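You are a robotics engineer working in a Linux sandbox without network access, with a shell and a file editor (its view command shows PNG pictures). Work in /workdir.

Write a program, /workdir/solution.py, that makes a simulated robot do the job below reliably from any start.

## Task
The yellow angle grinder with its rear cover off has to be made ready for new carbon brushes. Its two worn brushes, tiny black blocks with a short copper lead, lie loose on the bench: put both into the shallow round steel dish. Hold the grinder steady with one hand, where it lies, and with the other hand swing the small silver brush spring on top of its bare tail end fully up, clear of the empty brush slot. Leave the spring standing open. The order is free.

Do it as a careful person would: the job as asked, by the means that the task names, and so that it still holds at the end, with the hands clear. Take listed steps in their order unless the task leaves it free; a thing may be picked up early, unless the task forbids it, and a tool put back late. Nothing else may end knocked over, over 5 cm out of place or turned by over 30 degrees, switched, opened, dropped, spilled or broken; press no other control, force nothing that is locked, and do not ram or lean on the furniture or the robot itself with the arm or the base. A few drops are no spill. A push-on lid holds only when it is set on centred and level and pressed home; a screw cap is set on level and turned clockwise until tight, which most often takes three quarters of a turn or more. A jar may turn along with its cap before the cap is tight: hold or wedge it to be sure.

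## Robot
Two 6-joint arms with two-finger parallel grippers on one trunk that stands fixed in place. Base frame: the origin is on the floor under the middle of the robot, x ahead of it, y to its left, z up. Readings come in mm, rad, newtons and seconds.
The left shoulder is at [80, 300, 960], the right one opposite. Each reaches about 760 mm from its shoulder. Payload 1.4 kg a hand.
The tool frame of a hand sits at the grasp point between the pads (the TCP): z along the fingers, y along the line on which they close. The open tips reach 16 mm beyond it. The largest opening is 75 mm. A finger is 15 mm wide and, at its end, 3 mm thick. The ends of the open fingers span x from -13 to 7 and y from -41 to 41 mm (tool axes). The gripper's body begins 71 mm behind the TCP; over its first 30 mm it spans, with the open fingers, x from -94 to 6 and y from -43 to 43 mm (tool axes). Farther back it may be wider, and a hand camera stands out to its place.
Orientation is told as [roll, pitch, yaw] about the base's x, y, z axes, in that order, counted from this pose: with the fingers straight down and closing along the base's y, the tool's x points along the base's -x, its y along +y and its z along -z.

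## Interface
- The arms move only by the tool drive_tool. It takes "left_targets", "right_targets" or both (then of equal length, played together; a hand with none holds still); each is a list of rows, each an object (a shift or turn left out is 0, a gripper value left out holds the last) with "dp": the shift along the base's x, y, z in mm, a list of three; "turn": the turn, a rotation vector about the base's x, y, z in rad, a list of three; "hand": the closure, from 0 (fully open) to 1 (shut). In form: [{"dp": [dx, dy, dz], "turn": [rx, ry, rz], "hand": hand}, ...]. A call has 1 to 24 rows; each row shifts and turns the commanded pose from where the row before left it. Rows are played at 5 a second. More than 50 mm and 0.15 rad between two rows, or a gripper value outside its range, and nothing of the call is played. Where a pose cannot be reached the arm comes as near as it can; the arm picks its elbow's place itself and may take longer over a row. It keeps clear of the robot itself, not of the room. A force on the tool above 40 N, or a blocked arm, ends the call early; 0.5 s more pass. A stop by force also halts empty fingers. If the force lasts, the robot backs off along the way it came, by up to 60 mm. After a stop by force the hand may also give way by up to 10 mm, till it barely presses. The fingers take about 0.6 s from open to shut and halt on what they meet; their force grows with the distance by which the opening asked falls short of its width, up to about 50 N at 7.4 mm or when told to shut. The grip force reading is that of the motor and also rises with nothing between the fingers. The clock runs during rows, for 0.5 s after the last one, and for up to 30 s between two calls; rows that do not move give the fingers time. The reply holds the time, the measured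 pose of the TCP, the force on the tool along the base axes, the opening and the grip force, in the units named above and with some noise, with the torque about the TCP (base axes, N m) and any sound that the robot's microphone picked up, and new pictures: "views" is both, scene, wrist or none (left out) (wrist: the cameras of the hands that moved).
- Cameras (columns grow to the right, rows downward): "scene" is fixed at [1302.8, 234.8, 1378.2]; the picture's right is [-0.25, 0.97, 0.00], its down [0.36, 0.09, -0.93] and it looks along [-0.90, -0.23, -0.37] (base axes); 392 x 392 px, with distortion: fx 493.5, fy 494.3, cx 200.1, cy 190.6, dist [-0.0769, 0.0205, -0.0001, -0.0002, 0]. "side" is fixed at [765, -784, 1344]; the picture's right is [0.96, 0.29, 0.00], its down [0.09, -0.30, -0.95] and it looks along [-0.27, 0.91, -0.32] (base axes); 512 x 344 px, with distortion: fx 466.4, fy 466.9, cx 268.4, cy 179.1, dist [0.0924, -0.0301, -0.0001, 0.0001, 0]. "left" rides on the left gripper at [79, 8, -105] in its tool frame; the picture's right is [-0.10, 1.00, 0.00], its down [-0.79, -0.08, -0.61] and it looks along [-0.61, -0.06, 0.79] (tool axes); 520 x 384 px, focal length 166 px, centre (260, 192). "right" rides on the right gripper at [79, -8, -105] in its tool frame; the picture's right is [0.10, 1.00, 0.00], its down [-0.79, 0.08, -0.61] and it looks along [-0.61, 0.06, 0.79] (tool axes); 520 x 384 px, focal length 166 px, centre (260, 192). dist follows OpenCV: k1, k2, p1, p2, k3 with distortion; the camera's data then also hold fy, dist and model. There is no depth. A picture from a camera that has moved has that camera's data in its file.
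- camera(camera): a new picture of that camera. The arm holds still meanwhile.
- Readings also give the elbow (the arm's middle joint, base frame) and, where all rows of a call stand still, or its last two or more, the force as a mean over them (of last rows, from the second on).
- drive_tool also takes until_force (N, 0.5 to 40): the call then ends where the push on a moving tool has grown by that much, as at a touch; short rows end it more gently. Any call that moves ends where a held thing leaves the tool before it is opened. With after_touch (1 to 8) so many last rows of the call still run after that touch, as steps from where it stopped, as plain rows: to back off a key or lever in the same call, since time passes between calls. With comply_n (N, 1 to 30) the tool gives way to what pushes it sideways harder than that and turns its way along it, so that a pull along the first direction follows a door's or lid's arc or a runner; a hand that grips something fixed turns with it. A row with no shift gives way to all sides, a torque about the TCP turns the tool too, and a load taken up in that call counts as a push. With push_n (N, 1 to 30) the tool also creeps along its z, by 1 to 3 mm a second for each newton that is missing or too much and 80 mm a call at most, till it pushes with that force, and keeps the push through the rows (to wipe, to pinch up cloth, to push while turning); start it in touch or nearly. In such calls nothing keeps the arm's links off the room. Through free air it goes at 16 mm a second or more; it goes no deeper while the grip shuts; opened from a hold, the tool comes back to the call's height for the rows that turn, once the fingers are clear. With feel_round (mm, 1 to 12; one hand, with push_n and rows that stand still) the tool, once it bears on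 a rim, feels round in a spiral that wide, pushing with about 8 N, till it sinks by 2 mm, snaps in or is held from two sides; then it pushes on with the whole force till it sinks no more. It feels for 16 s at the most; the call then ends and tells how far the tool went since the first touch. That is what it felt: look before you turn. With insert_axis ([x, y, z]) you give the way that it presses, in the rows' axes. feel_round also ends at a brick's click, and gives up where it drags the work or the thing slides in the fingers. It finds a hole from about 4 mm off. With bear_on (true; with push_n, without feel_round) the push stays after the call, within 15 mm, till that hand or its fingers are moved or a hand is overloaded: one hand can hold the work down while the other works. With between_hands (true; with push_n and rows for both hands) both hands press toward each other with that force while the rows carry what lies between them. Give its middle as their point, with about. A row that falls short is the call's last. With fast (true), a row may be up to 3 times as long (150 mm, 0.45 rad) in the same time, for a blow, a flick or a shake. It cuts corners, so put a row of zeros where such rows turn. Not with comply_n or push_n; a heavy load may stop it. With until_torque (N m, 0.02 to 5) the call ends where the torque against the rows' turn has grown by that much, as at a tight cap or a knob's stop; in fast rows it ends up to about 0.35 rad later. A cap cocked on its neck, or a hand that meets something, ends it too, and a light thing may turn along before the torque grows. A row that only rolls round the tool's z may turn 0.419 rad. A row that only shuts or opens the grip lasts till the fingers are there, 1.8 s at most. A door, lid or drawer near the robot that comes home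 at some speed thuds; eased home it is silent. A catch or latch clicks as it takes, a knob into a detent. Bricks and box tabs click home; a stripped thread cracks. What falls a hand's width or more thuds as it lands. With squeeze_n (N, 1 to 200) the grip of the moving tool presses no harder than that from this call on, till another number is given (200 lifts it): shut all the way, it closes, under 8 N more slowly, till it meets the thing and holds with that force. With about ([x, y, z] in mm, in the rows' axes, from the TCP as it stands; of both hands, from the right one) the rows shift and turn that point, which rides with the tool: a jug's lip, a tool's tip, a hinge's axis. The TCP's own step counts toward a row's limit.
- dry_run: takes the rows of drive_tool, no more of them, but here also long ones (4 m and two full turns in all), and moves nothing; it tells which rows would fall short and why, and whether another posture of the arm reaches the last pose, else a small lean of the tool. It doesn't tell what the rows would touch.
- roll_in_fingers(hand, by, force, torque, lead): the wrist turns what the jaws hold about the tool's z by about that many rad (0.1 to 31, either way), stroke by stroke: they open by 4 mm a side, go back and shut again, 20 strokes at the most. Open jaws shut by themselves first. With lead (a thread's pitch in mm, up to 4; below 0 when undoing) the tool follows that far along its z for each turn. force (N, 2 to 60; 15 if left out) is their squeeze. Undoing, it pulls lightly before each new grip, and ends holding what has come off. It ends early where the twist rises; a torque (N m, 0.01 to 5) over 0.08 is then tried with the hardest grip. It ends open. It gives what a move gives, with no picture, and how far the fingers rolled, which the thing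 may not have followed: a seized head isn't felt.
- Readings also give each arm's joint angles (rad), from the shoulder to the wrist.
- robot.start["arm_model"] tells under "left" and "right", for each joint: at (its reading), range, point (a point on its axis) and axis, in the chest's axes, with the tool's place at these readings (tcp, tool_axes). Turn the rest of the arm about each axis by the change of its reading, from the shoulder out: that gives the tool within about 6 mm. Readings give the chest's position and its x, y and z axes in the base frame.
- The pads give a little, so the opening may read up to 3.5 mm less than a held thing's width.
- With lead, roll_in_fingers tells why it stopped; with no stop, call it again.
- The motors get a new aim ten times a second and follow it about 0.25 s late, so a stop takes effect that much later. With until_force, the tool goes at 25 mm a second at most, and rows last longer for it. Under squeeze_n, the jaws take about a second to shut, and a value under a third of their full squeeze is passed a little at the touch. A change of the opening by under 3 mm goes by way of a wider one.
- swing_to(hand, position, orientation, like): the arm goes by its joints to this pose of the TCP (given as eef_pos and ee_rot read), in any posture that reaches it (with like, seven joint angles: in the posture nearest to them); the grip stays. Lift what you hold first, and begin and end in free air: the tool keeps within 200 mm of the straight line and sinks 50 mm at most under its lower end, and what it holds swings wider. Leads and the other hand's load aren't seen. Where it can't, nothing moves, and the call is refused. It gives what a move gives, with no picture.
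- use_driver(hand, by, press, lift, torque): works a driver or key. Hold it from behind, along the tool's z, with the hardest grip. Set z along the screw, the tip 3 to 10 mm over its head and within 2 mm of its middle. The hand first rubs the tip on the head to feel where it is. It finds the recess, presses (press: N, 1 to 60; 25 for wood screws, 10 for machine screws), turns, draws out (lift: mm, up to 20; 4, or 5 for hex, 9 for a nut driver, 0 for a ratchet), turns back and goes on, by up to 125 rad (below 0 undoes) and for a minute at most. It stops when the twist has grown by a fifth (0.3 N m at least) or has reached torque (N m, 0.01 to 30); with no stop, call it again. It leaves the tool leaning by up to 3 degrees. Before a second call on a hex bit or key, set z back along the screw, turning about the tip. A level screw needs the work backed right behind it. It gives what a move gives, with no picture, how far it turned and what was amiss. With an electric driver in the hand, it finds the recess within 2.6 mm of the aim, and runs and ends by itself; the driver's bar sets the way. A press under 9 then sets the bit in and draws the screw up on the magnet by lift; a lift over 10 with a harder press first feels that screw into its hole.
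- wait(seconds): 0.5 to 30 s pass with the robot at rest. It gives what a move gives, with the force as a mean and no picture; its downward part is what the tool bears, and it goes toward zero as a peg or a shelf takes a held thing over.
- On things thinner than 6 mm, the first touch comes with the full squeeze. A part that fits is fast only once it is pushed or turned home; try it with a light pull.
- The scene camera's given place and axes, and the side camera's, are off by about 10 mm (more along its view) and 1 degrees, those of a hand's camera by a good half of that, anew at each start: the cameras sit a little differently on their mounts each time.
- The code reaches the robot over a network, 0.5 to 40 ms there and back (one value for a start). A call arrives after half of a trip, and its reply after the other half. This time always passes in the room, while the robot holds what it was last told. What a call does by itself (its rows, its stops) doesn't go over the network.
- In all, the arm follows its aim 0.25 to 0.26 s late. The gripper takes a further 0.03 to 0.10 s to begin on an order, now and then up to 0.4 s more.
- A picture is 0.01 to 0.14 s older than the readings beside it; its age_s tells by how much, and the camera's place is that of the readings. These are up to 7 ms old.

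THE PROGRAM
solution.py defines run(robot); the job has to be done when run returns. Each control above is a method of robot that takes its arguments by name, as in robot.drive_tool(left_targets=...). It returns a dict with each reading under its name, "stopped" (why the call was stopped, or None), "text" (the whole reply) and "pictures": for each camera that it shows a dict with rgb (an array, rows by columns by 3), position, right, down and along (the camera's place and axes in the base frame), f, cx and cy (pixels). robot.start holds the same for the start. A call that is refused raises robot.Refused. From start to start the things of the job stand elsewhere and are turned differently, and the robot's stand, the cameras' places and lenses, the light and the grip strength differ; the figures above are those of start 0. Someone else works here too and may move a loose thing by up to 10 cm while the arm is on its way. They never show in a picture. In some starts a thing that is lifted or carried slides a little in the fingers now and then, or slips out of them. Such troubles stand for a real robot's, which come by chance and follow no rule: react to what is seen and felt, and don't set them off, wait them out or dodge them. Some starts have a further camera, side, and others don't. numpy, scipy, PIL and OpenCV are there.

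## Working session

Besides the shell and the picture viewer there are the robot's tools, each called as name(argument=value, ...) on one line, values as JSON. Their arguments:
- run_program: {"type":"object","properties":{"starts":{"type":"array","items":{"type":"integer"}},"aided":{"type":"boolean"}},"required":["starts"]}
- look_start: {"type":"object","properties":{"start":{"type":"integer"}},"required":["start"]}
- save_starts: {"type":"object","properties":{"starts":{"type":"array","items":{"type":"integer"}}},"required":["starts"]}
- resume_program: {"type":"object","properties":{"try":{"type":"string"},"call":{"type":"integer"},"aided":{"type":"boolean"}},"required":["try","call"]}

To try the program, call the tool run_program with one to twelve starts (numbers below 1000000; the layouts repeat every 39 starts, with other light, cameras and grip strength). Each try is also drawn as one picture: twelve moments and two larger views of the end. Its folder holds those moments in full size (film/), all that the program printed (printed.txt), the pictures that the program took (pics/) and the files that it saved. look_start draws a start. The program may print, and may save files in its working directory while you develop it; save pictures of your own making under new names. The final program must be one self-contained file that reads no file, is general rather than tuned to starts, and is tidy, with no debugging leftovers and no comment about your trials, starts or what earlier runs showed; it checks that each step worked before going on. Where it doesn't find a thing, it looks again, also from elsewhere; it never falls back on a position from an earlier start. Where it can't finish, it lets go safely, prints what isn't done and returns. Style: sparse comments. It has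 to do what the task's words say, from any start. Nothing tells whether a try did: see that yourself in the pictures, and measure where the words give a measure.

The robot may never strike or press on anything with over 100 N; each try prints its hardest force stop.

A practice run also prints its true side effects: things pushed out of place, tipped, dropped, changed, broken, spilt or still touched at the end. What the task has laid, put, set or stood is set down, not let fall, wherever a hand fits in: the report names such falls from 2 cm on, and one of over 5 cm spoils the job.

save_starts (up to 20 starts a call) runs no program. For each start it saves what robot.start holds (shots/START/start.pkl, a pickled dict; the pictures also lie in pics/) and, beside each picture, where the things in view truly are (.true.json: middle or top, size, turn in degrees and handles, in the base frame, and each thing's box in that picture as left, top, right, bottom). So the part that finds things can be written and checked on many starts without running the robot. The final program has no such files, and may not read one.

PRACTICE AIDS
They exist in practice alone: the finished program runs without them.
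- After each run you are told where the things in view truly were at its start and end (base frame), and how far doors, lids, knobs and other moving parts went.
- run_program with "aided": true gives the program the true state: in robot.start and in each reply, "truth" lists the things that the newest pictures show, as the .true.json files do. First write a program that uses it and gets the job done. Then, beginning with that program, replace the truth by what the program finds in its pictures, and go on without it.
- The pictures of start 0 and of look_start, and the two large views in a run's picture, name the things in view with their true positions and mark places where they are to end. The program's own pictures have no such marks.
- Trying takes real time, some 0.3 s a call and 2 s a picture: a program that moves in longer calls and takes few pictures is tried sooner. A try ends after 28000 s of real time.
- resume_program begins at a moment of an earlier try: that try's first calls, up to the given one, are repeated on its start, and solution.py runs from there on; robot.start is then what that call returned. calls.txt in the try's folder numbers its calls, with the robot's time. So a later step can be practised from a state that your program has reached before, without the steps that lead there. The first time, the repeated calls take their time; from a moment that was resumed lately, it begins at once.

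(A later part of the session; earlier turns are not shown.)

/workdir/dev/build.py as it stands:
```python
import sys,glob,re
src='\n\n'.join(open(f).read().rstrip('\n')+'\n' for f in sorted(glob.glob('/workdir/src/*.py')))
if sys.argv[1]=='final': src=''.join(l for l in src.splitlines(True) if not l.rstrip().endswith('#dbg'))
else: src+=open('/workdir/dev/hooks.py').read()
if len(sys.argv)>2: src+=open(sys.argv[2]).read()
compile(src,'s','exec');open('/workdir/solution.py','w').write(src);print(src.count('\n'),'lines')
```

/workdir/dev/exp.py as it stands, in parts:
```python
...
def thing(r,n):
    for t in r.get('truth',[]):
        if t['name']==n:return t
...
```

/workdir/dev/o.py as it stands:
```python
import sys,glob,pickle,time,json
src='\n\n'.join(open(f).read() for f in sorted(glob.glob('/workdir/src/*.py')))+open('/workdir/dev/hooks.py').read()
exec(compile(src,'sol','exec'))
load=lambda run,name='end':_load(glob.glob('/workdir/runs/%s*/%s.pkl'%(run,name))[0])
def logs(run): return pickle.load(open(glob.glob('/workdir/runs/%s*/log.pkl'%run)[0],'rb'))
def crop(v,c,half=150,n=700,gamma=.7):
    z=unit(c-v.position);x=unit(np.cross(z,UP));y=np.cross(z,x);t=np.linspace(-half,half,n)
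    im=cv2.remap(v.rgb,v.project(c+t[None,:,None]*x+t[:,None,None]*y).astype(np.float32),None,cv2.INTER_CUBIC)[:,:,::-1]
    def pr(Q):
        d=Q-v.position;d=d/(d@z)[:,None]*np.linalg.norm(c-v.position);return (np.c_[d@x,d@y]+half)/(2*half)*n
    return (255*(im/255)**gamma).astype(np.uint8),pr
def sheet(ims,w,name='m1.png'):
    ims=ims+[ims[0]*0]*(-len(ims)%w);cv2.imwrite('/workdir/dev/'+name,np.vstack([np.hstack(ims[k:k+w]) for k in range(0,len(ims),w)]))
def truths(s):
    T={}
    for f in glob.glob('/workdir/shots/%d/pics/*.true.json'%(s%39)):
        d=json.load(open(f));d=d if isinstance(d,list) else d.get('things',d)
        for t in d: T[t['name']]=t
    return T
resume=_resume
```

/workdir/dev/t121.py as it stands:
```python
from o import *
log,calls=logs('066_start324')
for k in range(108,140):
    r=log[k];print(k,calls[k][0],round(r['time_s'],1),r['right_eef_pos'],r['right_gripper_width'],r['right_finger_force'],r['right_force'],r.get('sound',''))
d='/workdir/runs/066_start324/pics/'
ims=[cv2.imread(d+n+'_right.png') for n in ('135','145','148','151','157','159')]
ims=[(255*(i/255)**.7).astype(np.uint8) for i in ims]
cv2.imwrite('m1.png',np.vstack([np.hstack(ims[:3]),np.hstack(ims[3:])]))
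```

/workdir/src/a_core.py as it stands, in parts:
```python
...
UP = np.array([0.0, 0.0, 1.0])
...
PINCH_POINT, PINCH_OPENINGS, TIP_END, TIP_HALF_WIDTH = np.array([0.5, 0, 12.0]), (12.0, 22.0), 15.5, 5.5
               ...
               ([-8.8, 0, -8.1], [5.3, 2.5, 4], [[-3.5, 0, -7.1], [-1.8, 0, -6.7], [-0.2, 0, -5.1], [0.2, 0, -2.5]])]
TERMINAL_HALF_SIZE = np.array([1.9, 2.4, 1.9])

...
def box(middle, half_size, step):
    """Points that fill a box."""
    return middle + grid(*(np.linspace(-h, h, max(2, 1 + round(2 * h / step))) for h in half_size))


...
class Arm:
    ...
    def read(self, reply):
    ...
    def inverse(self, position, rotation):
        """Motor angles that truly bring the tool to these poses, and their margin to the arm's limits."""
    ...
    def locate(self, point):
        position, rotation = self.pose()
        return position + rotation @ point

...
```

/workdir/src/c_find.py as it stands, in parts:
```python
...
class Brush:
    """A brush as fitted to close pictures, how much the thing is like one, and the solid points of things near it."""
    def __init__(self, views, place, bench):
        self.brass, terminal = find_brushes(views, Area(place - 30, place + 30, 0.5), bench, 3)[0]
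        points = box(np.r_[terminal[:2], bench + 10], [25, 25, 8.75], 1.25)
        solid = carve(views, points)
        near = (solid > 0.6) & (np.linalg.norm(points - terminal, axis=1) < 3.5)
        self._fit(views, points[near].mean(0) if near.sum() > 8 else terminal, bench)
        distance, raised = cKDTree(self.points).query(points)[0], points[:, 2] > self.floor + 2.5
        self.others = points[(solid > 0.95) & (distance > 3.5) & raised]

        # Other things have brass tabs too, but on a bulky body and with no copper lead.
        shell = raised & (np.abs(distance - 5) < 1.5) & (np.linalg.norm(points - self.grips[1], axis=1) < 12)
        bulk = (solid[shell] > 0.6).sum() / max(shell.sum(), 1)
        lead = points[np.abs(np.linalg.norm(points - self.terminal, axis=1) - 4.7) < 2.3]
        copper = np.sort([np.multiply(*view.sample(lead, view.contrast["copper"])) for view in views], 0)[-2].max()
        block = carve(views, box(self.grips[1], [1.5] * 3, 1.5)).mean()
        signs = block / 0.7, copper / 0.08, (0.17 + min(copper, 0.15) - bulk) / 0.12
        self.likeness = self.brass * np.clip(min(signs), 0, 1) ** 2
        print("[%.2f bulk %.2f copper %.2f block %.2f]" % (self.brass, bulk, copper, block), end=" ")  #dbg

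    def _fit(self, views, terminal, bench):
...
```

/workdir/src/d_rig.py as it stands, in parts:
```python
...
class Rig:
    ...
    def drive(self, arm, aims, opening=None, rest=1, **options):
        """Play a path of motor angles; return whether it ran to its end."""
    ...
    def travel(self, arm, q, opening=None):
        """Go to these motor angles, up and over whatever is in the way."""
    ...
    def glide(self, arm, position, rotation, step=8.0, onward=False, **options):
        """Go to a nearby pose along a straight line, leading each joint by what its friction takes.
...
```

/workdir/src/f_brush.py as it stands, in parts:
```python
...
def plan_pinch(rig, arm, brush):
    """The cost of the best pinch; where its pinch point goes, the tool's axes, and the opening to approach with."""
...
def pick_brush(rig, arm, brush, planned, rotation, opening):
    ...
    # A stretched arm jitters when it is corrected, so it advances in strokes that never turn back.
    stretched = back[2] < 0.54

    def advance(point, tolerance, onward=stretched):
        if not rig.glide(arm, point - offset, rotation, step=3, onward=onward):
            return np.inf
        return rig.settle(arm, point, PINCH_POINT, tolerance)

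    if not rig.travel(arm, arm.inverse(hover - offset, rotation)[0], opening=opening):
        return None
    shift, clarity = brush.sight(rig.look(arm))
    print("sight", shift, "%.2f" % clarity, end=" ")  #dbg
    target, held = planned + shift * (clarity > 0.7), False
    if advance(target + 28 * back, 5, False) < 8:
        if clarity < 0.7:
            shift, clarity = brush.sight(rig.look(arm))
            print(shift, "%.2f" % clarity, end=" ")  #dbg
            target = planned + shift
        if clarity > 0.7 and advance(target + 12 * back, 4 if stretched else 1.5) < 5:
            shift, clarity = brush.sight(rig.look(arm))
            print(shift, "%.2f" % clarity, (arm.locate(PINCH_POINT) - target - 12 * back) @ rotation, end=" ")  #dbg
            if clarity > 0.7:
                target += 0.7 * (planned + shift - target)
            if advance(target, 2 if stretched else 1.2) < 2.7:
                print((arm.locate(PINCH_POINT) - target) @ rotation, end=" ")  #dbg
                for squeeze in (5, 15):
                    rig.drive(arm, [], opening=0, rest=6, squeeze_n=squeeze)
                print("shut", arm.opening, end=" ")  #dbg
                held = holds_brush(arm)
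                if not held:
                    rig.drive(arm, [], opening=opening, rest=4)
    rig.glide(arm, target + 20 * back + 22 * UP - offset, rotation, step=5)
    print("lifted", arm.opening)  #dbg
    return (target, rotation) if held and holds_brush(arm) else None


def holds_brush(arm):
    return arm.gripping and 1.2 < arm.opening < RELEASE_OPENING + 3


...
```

View /workdir/dev/m1.png

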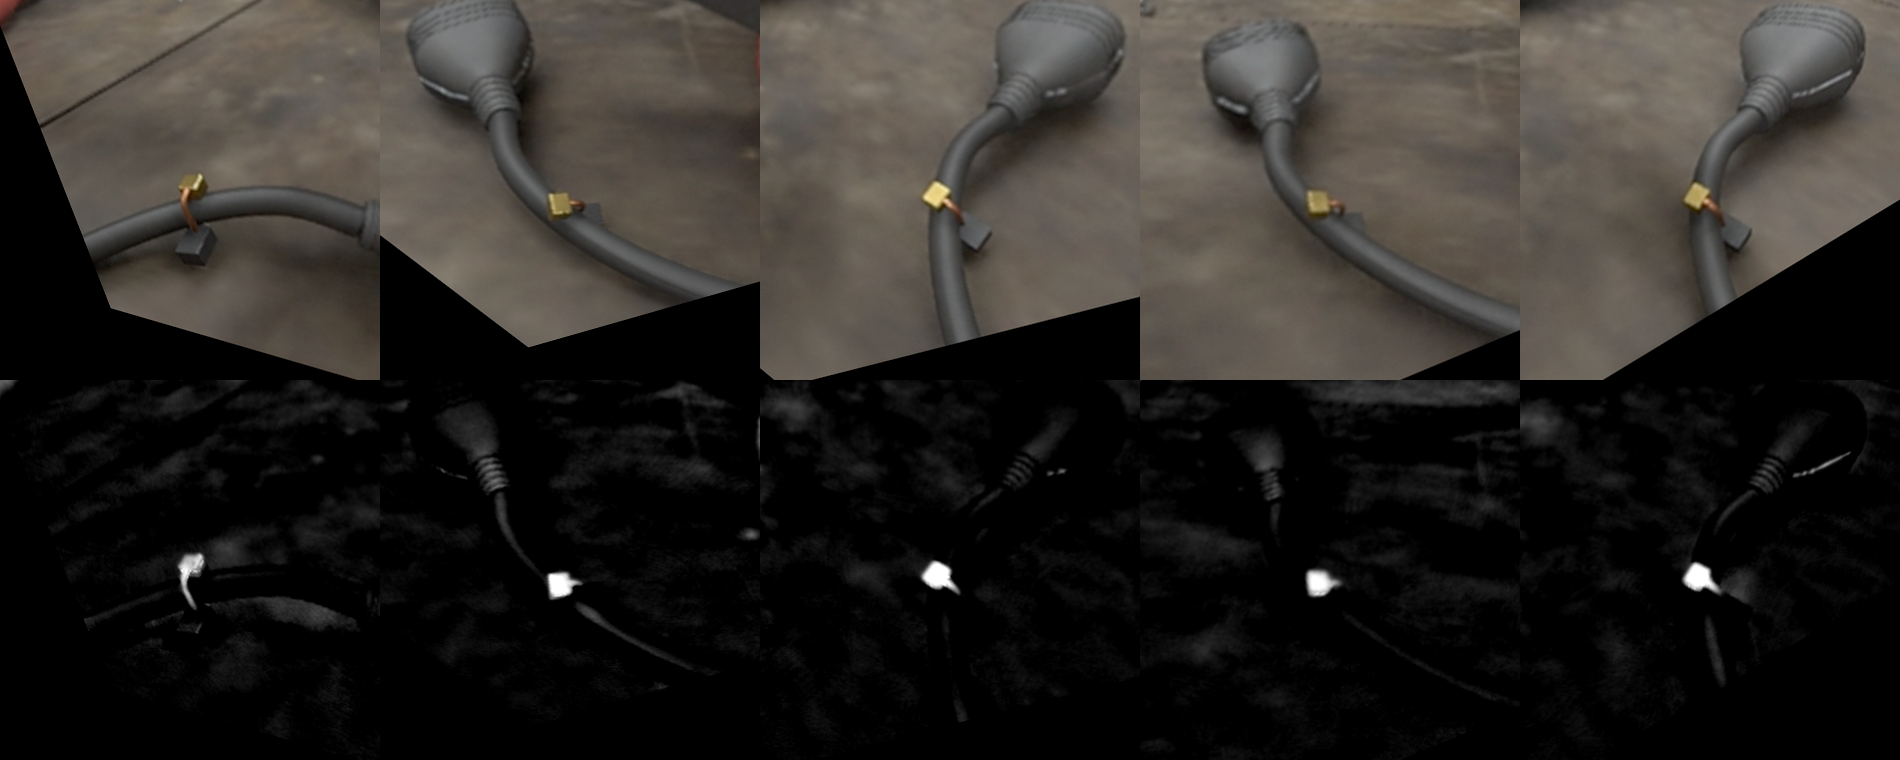

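```bash
cd /workdir/dev; sed -i "s/round(r\['time_s'\],1),//" t121.py; python t121.py
```

```text
Traceback (most recent call last):
  File "/workdir/dev/t121.py", line 4, in <module>
    r=log[k];print(k,calls[k][0],r['right_eef_pos'],r['right_gripper_width'],r['right_finger_force'],r['right_force'],r.get('sound',''))
                                 ~^^^^^^^^^^^^^^^^^
KeyError: 'right_eef_pos'
```

View /workdir/dev/m1.png

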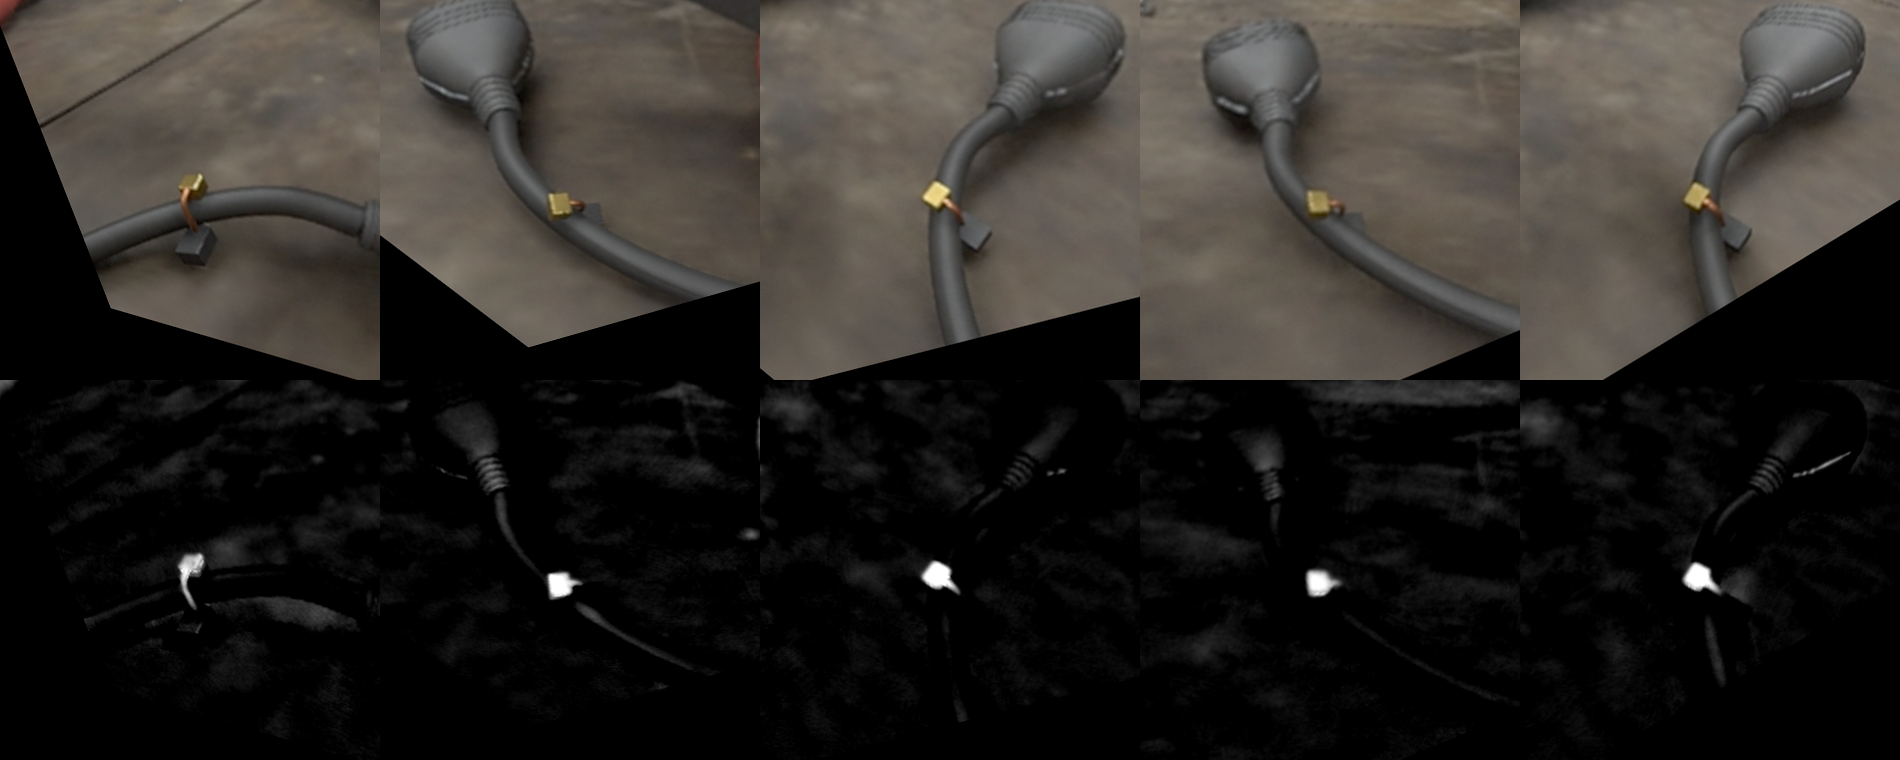

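```bash
cd /workdir/dev; cat > t121.py <<'E'
from o import *
log,calls=logs('066_start324')
for k in range(108,140):
    r=log[k]
    if calls[k][0]!='camera': print(k,r['right_eef_pos'],r['right_gripper_width'],r['right_finger_force'],r['right_force'],r.get('sound',''))
    else: print(k,'camera')
d='/workdir/runs/066_start324/pics/'
ims=[cv2.imread(d+n+'_right.png') for n in ('135','145','148','151','157','159')]
ims=[(255*(i/255)**.7).astype(np.uint8) for i in ims]
cv2.imwrite('m1.png',np.vstack([np.hstack(ims[:3]),np.hstack(ims[3:])]))
E
python t121.py
```

```text
108 camera
109 [517.7, -156.7, 962.3] 20.1 0.0 [-2.7, -1.0, -0.1] 
110 [522.3, -144.1, 953.8] 20.1 0.0 [0.4, -0.8, 0.7] 
111 camera
112 [525.9, -137.0, 943.7] 20.1 0.1 [-1.5, 0.0, 0.4] 
113 [527.1, -136.2, 943.0] 6.8 6.7 [1.2, -0.8, 0.8] 
114 [527.1, -135.9, 943.0] 6.6 16.6 [1.0, -0.2, 1.5] 
115 [518.0, -149.0, 976.0] 6.6 15.8 [1.8, 1.0, -2.5] 
116 [517.8, -149.1, 987.8] 6.6 16.1 [7.1, 1.3, 0.4] 
117 [520.0, 107.1, 1038.4] 4.1 16.9 [-0.5, -0.1, 1.5] 
118 [521.2, 109.3, 1026.1] 4.1 17.0 [-4.2, -4.3, -1.3] 
119 camera
120 [538.6, 161.6, 1031.1] 4.1 16.9 [1.7, 1.8, 0.9] 
121 [540.5, 163.7, 1019.9] 4.1 17.6 [4.3, 5.7, 1.5] 
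122 camera
123 [540.7, 163.6, 1020.7] 4.1 17.0 [-6.8, -10.9, -2.3] 
124 [493.9, 166.9, 1026.1] 4.1 17.1 [3.4, 4.0, 0.1] 
125 camera
126 [489.4, 163.7, 1058.7] 4.1 16.7 [0.6, 0.6, -2.1] 
127 [526.1, 177.3, 1091.9] 4.1 16.4 [-6.7, -7.3, -3.6] 
128 [534.9, 180.2, 1104.1] 4.1 17.3 [-8.3, -10.3, -4.6] 
129 [539.9, 186.9, 1068.5] 4.1 16.6 [-2.5, -2.7, -0.6] 
130 camera
131 [499.9, 149.8, 1014.2] 4.1 17.0 [3.9, 3.7, 1.1] 
132 camera
133 [501.3, 149.1, 967.5] 4.0 16.3 [-5.2, -4.4, -2.3] 
134 [502.2, 149.3, 963.7] 4.0 16.5 [4.2, 4.2, 1.1] 
135 [502.4, 147.1, 960.4] 4.0 16.6 [1.1, 1.4, -0.8] 
136 [503.3, 146.1, 960.4] 13.3 0.0 [1.7, 2.4, 0.9] 
137 [503.9, 147.1, 974.9] 22.1 0.0 [-1.8, -1.2, -3.0] 
138 [501.1, 146.8, 1009.8] 22.1 0.0 [4.4, 3.8, 0.4] 
139 [571.3, 96.4, 1042.2] 22.1 0.0 [2.0, 1.6, 2.0] 
```

View /workdir/dev/m1.png

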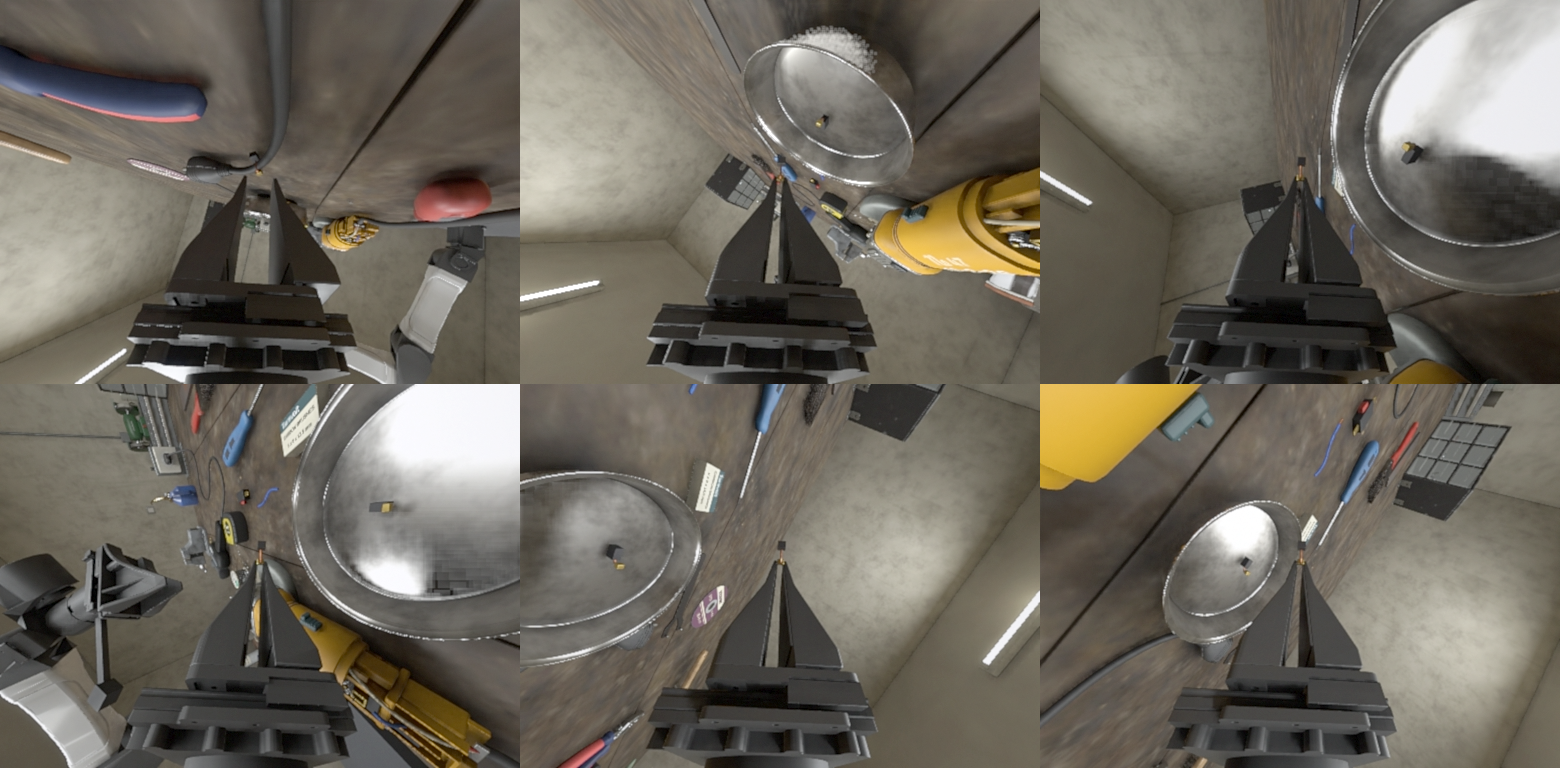

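```bash
cd /workdir; python - <<'E'
import glob,re
for f in sorted(glob.glob('runs/*/dbg.txt')):
    t=open(f).read();s=int(f.split('start')[1].split('/')[0])
    for m in re.finditer(r'close (\S+) .*?\] (\w \[.*?\])\npinch cost (\S+).*?(\[.*?\]) others (\d+)\n(.*)',t):
        if int(m.group(5))>40: print(f[5:-8],s%39,m.group(1),m.group(2),m.group(3),m.group(4),m.group(5),re.findall(r'shut.*',m.group(6)))
E
ls -d runs/*start12 runs/*start51 runs/*start90 runs/*start129 runs/*start168 runs/*start207 runs/*start246 runs/*start285 2>/dev/null
```

```text
044_start176 20 0.43 w [83.  0.  0.] 0.00 [-2.3  0.1 -2. ] 131 ['shut 7.4 lifted 7.4']
044_start178 22 0.48 w [29.  0.  0.] 0.03 [ 2.2 -0.8 -0.6] 987 ['shut 6.5 lifted 6.5']
044_start181 25 0.49 w [242.   0.   0.] 0.01 [-0.1  0.  -2.8] 573 ['shut 4.3 lifted 4.2']
045_start183 27 0.58 w [326.   0.   0.] 0.02 [ 1.7 -0.1 -1. ] 255 ['shut 5.4 lifted 5.4']
045_start188 32 0.52 u [267.   0. -90.] 0.07 [-3.2 -7.   6.1] 59 ['shut 9.9 lifted 9.9']
045_start188 32 0.61 w [338.   0.   0.] 0.00 [-0.4  0.1 -3.2] 504 ['shut 4.4 lifted 4.4']
051_start228 33 0.35 w [268.   0.   0.] 0.01 [-0.2 -0.2 -2.9] 313 ['shut 7.3 lifted 7.3']
051_start233 38 0.54 w [34.  0. 90.] 1.60 [15.2 -4.8  9.8] 64 []
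051_start233 38 0.46 w [32.  0. 90.] 1.68 [15.6 -4.5 10.1] 136 []
051_start233 38 0.55 w [31.  0. 90.] 1.73 [17.4 -4.  10. ] 168 []
051_start233 38 0.45 w [29.  0. 90.] 1.85 [19.1 -2.3  9.1] 150 ['shut 0.0 lifted 12.1']
051_start233 38 0.56 w [31.  0. 90.] 1.89 [17.2 -0.5  7.7] 51 ['shut 0.0 lifted 11.9']
051_start233 38 0.49 w [24.  0. 90.] 2.14 [15.6  0.2  8.9] 485 ['shut 0.0 lifted 11.9']
055_start248 14 0.59 w [324.   0. -90.] 1.97 [ 6.7  1.7 17.8] 68 []
055_start267 33 0.70 w [263.   0.   0.] 0.01 [-0.3  0.1 -2.9] 506 ['shut 7.5 lifted 7.4']
064_start279 6 0.45 w [280.   0.   0.] 0.02 [-0.7 -0.1 -3.5] 603 ['shut 4.4 lifted 4.4']
064_start283 10 0.38 u [231.   0.  90.] 0.16 [4.8 0.4 2.1] 375 ['shut 0.0 lifted 17.0']
064_start283 10 0.28 u [175.  30.   0.] 0.07 [3.5 0.7 0.8] 869 []
064_start283 10 0.33 u [  7. 225.   0.] 0.06 [-4.5  0.1  0.7] 505 []
064_start283 10 0.35 u [217.   0.  90.] 0.36 [-6.5  1.4  3.9] 1181 []
066_start318 6 0.51 w [282.   0.   0.] 0.05 [ 0.8 -0.1 -0.9] 1071 ['shut 4.2 lifted 4.2']
066_start324 12 0.32 u [300. 285.   0.] 0.01 [ 1.4  0.2 -1.3] 699 ['shut 6.6 lifted 6.6']
runs/024_start12
runs/027_start12
runs/033_start51
```

```bash
cd /workdir/dev; cat > t122.py <<'E'
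from o import *
cases=['044_start176','044_start178','044_start181','045_start183','045_start188','055_start267','066_start318','066_start324']
ims=[];out=[]
for c in cases:
    rig,keep,_=load(c)
    best=None
    for k in keep:
        if len(k)==4 and k[2]>.22:
            b=Brush(k[0],k[1],rig.room.bench)
            if best is None or len(b.others)>len(best[0].others): best=b,k
    b,k=best;print(c,len(b.others),b.terminal-[0,0,rig.room.bench],b.floor-rig.room.bench)
    for v in k[0][:3]:
        im,pr=crop(v,b.terminal,22,240);im=np.ascontiguousarray(im)
        for p in pr(b.points): cv2.circle(im,tuple(int(x) for x in p),1,(0,255,0),-1)
        ims.append(im)
sheet(ims,6)
E
python t122.py
```

```text
[0.62 bulk 0.01 copper 0.24 block 1.00] [0.61 bulk 0.02 copper 0.22 block 1.00] [0.41 bulk 0.01 copper 0.35 block 1.00] 044_start176 113 [ 635.4 -179.     9.6] -2.0709657481115755
[0.68 bulk 0.00 copper 0.26 block 1.00] [0.50 bulk 0.01 copper 0.24 block 1.00] 044_start178 1004 [ 664.7 -175.2   12.1] -0.38209154692333414
[0.59 bulk 0.01 copper 0.28 block 1.00] [0.45 bulk 0.00 copper 0.25 block 1.00] 044_start181 543 [ 673.1 -154.5    9.3] -2.2604977909157924
[0.66 bulk 0.01 copper 0.33 block 1.00] [0.58 bulk 0.00 copper 0.29 block 1.00] 045_start183 249 [ 640.3 -190.9   12.3] -0.2620261566081581
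[0.51 bulk 0.01 copper 0.34 block 0.99] [0.42 bulk 0.01 copper 0.28 block 1.00] [0.56 bulk 0.00 copper 0.40 block 1.00] 045_start188 447 [ 679.1 -208.7    8.8] -2.596293595507973
[0.66 bulk 0.01 copper 0.32 block 0.92] [0.63 bulk 0.01 copper 0.27 block 0.98] 055_start267 499 [ 685.1 -159.1   11.1] -1.041549557727194
[0.65 bulk 0.02 copper 0.26 block 1.00] [0.49 bulk 0.03 copper 0.31 block 1.00] 066_start318 1041 [ 647.8 -248.3   10. ] -1.8067881019702554
[0.33 bulk 0.02 copper 0.07 block 0.99] [0.45 bulk 0.22 copper 0.32 block 0.95] 066_start324 595 [ 517.6 -110.3   10.8] -3.972210548113594
```

View /workdir/dev/m1.png

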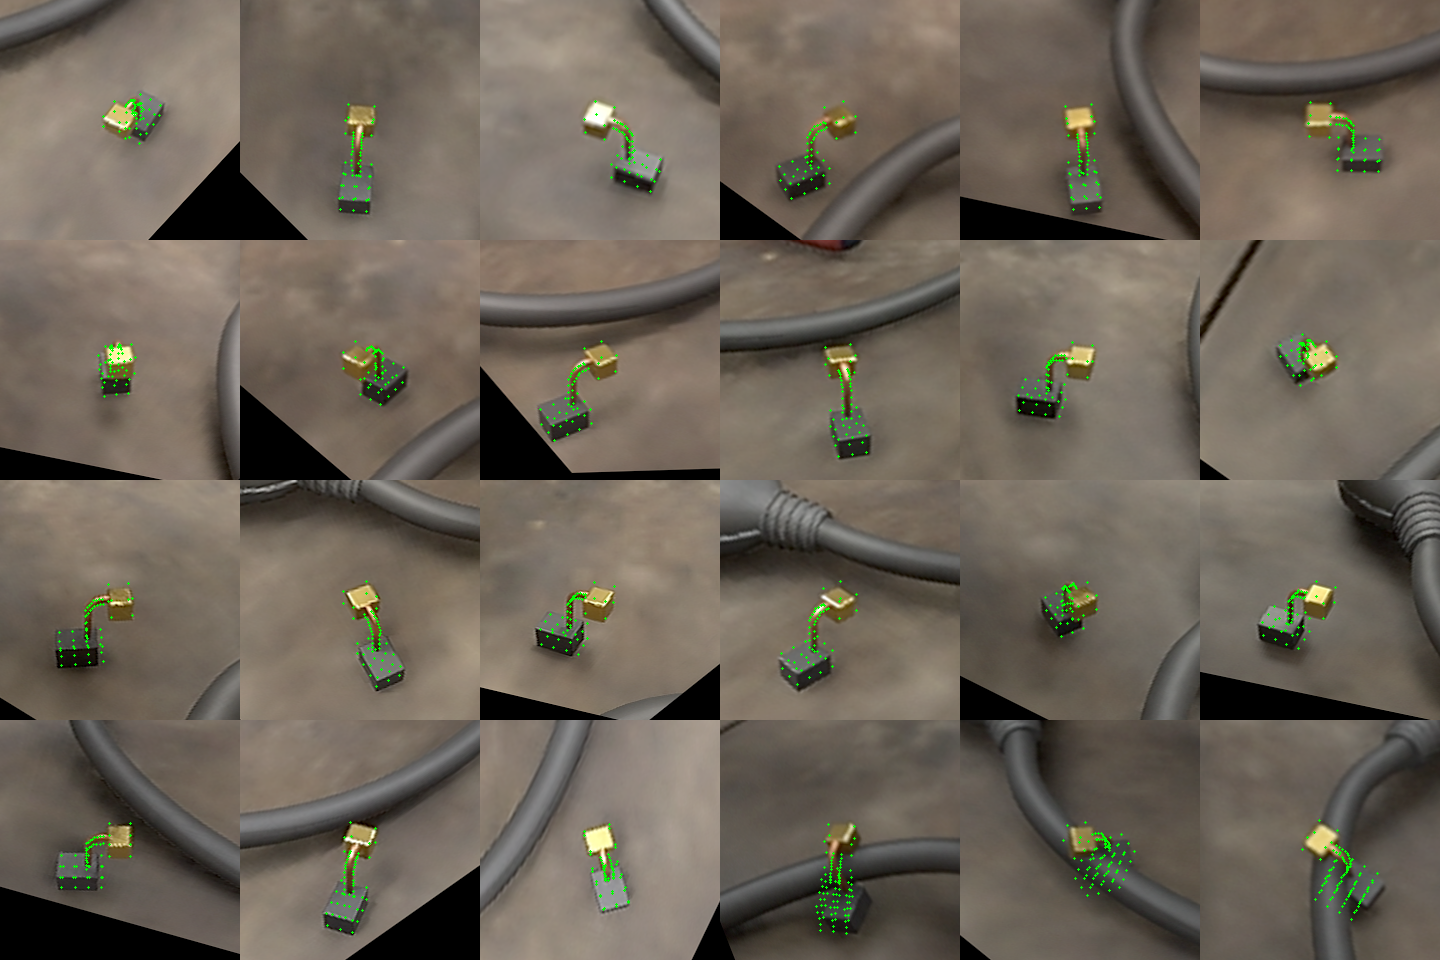

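```bash
cd /workdir; cp -r src dev/src_v4; python - <<'E'
p='src/c_find.py';s=open(p).read()
old='''        print("[%.2f bulk %.2f copper %.2f block %.2f]" % (self.brass, bulk, copper, block), end=" ")  #dbg
'''
new=old+'''
        # Where a brush leans on something, only its terminal can be told from that thing.
        self.leaning = bulk > 0.1
        if self.leaning:
            self.grips, self.points = self.grips[[0, 0]], box(self.terminal, TERMINAL_HALF_SIZE, 2)
            self.others = points[(solid > 0.95) & (np.linalg.norm(points - self.terminal, axis=1) > 4.5) & raised]
'''
assert old in s;s=s.replace(old,new);open(p,'w').write(s)
p='src/f_brush.py';s=open(p).read()
old=s[s.index('            if advance(target, 2 if stretched else 1.2) < 2.7:'):s.index('    rig.glide(arm, target + 20 * back')]
new='''            held = grasp(target)
'''
s=s.replace(old,new)
old='''    if not rig.travel(arm, arm.inverse(hover - offset, rotation)[0], opening=opening):
'''
new='''    def grasp(point):
        for rise in (0, 2, 3.5):
            if advance(point + rise * UP, 2 if stretched else 1.2) > 2.7:
                break
            print((arm.locate(PINCH_POINT) - point) @ rotation, end=" ")  #dbg
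            for squeeze in (5, 15):
                rig.drive(arm, [], opening=0, rest=6, squeeze_n=squeeze)
            print("shut", arm.opening, end=" ")  #dbg
            too_much = brush.leaning and arm.opening > TERMINAL_WIDTH and rise < 3
            if holds_brush(arm) and not too_much:
                return True
            rig.drive(arm, [], opening=opening, rest=4)
            if not too_much:
                break
        return False

'''+old
assert old in s;s=s.replace(old,new);open(p,'w').write(s)
p='src/a_core.py';s=open(p).read()
s=s.replace("TERMINAL_HALF_SIZE = np.array([1.9, 2.4, 1.9])","TERMINAL_HALF_SIZE, TERMINAL_WIDTH = np.array([1.9, 2.4, 1.9]), 5.4")
open(p,'w').write(s)
E
cd dev; cat > t123.py <<'E'
from o import *
rig,keep,_=load('066_start324');V,place,l,c=keep[1]
r2=load('066_start324','map_room');rig.room=r2.room
for n in (3,5):
    b=Brush(V[:n],place,rig.room.bench);print(b.leaning,len(b.others))
    o=b.others-b.terminal;o=o[np.hypot(o[:,0],o[:,1])<6];print('near others z',np.percentile(o[:,2],[0,10,50,90,100]),len(o))
    for k in range(3):
        cost,(t,R,op)=plan_pinch(rig,rig.right,b)
        P=t-R@PINCH_POINT;C=P+np.array([[x,y,z] for x,z in((5.5,15.5),(-5.5,15.5),(7,8)) for y in(-2,2)])@R.T
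        print('   lowest corner under terminal',(C-b.terminal)[:,2].min().round(1),'closing',R[:,1].round(2).tolist())
E
python t123.py
```

```text
[0.41 bulk 0.23 copper 0.30 block 0.95] True 1074
near others z [-9.6 -9.6 -5.9 -3.4 -0.9] 234
pinch cost 0.04 lean 0.47 tilt 0.34 open 15 bend 1.44 gap 15.6 [-4.3  0.   0.4] others 1074
   lowest corner under terminal -4.0 closing [0.93, 0.12, 0.34]
pinch cost 0.05 lean 0.52 tilt -0.22 open 13 bend 1.30 gap 19.9 [3.3 0.2 0.6] others 1074
   lowest corner under terminal -3.7 closing [-0.94, 0.25, -0.22]
pinch cost 0.04 lean 0.53 tilt -0.26 open 12 bend 1.34 gap 23.7 [ 3.2 -0.   0.5] others 1074
   lowest corner under terminal -3.9 closing [-0.95, 0.19, -0.26]
[0.45 bulk 0.22 copper 0.32 block 0.95] True 872
near others z [-9.5 -9.5 -7.  -3.3 -0.8] 211
pinch cost 0.04 lean 0.75 tilt -0.17 open 18 bend 1.42 gap 26.2 [ 3.1 -0.2  0.4] others 872
   lowest corner under terminal -3.9 closing [-0.97, 0.16, -0.17]
pinch cost 0.04 lean 0.77 tilt -0.22 open 22 bend 1.52 gap 24.8 [ 3.  -0.   0.3] others 872
   lowest corner under terminal -4.0 closing [-0.96, 0.17, -0.22]
pinch cost 0.04 lean 0.80 tilt -0.21 open 21 bend 1.55 gap 21.1 [3.  0.1 0.3] others 872
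   lowest corner under terminal -4.1 closing [-0.96, 0.2, -0.21]
```

```bash
cd /workdir; python dev/build.py dev
```

```text
1724 lines
```

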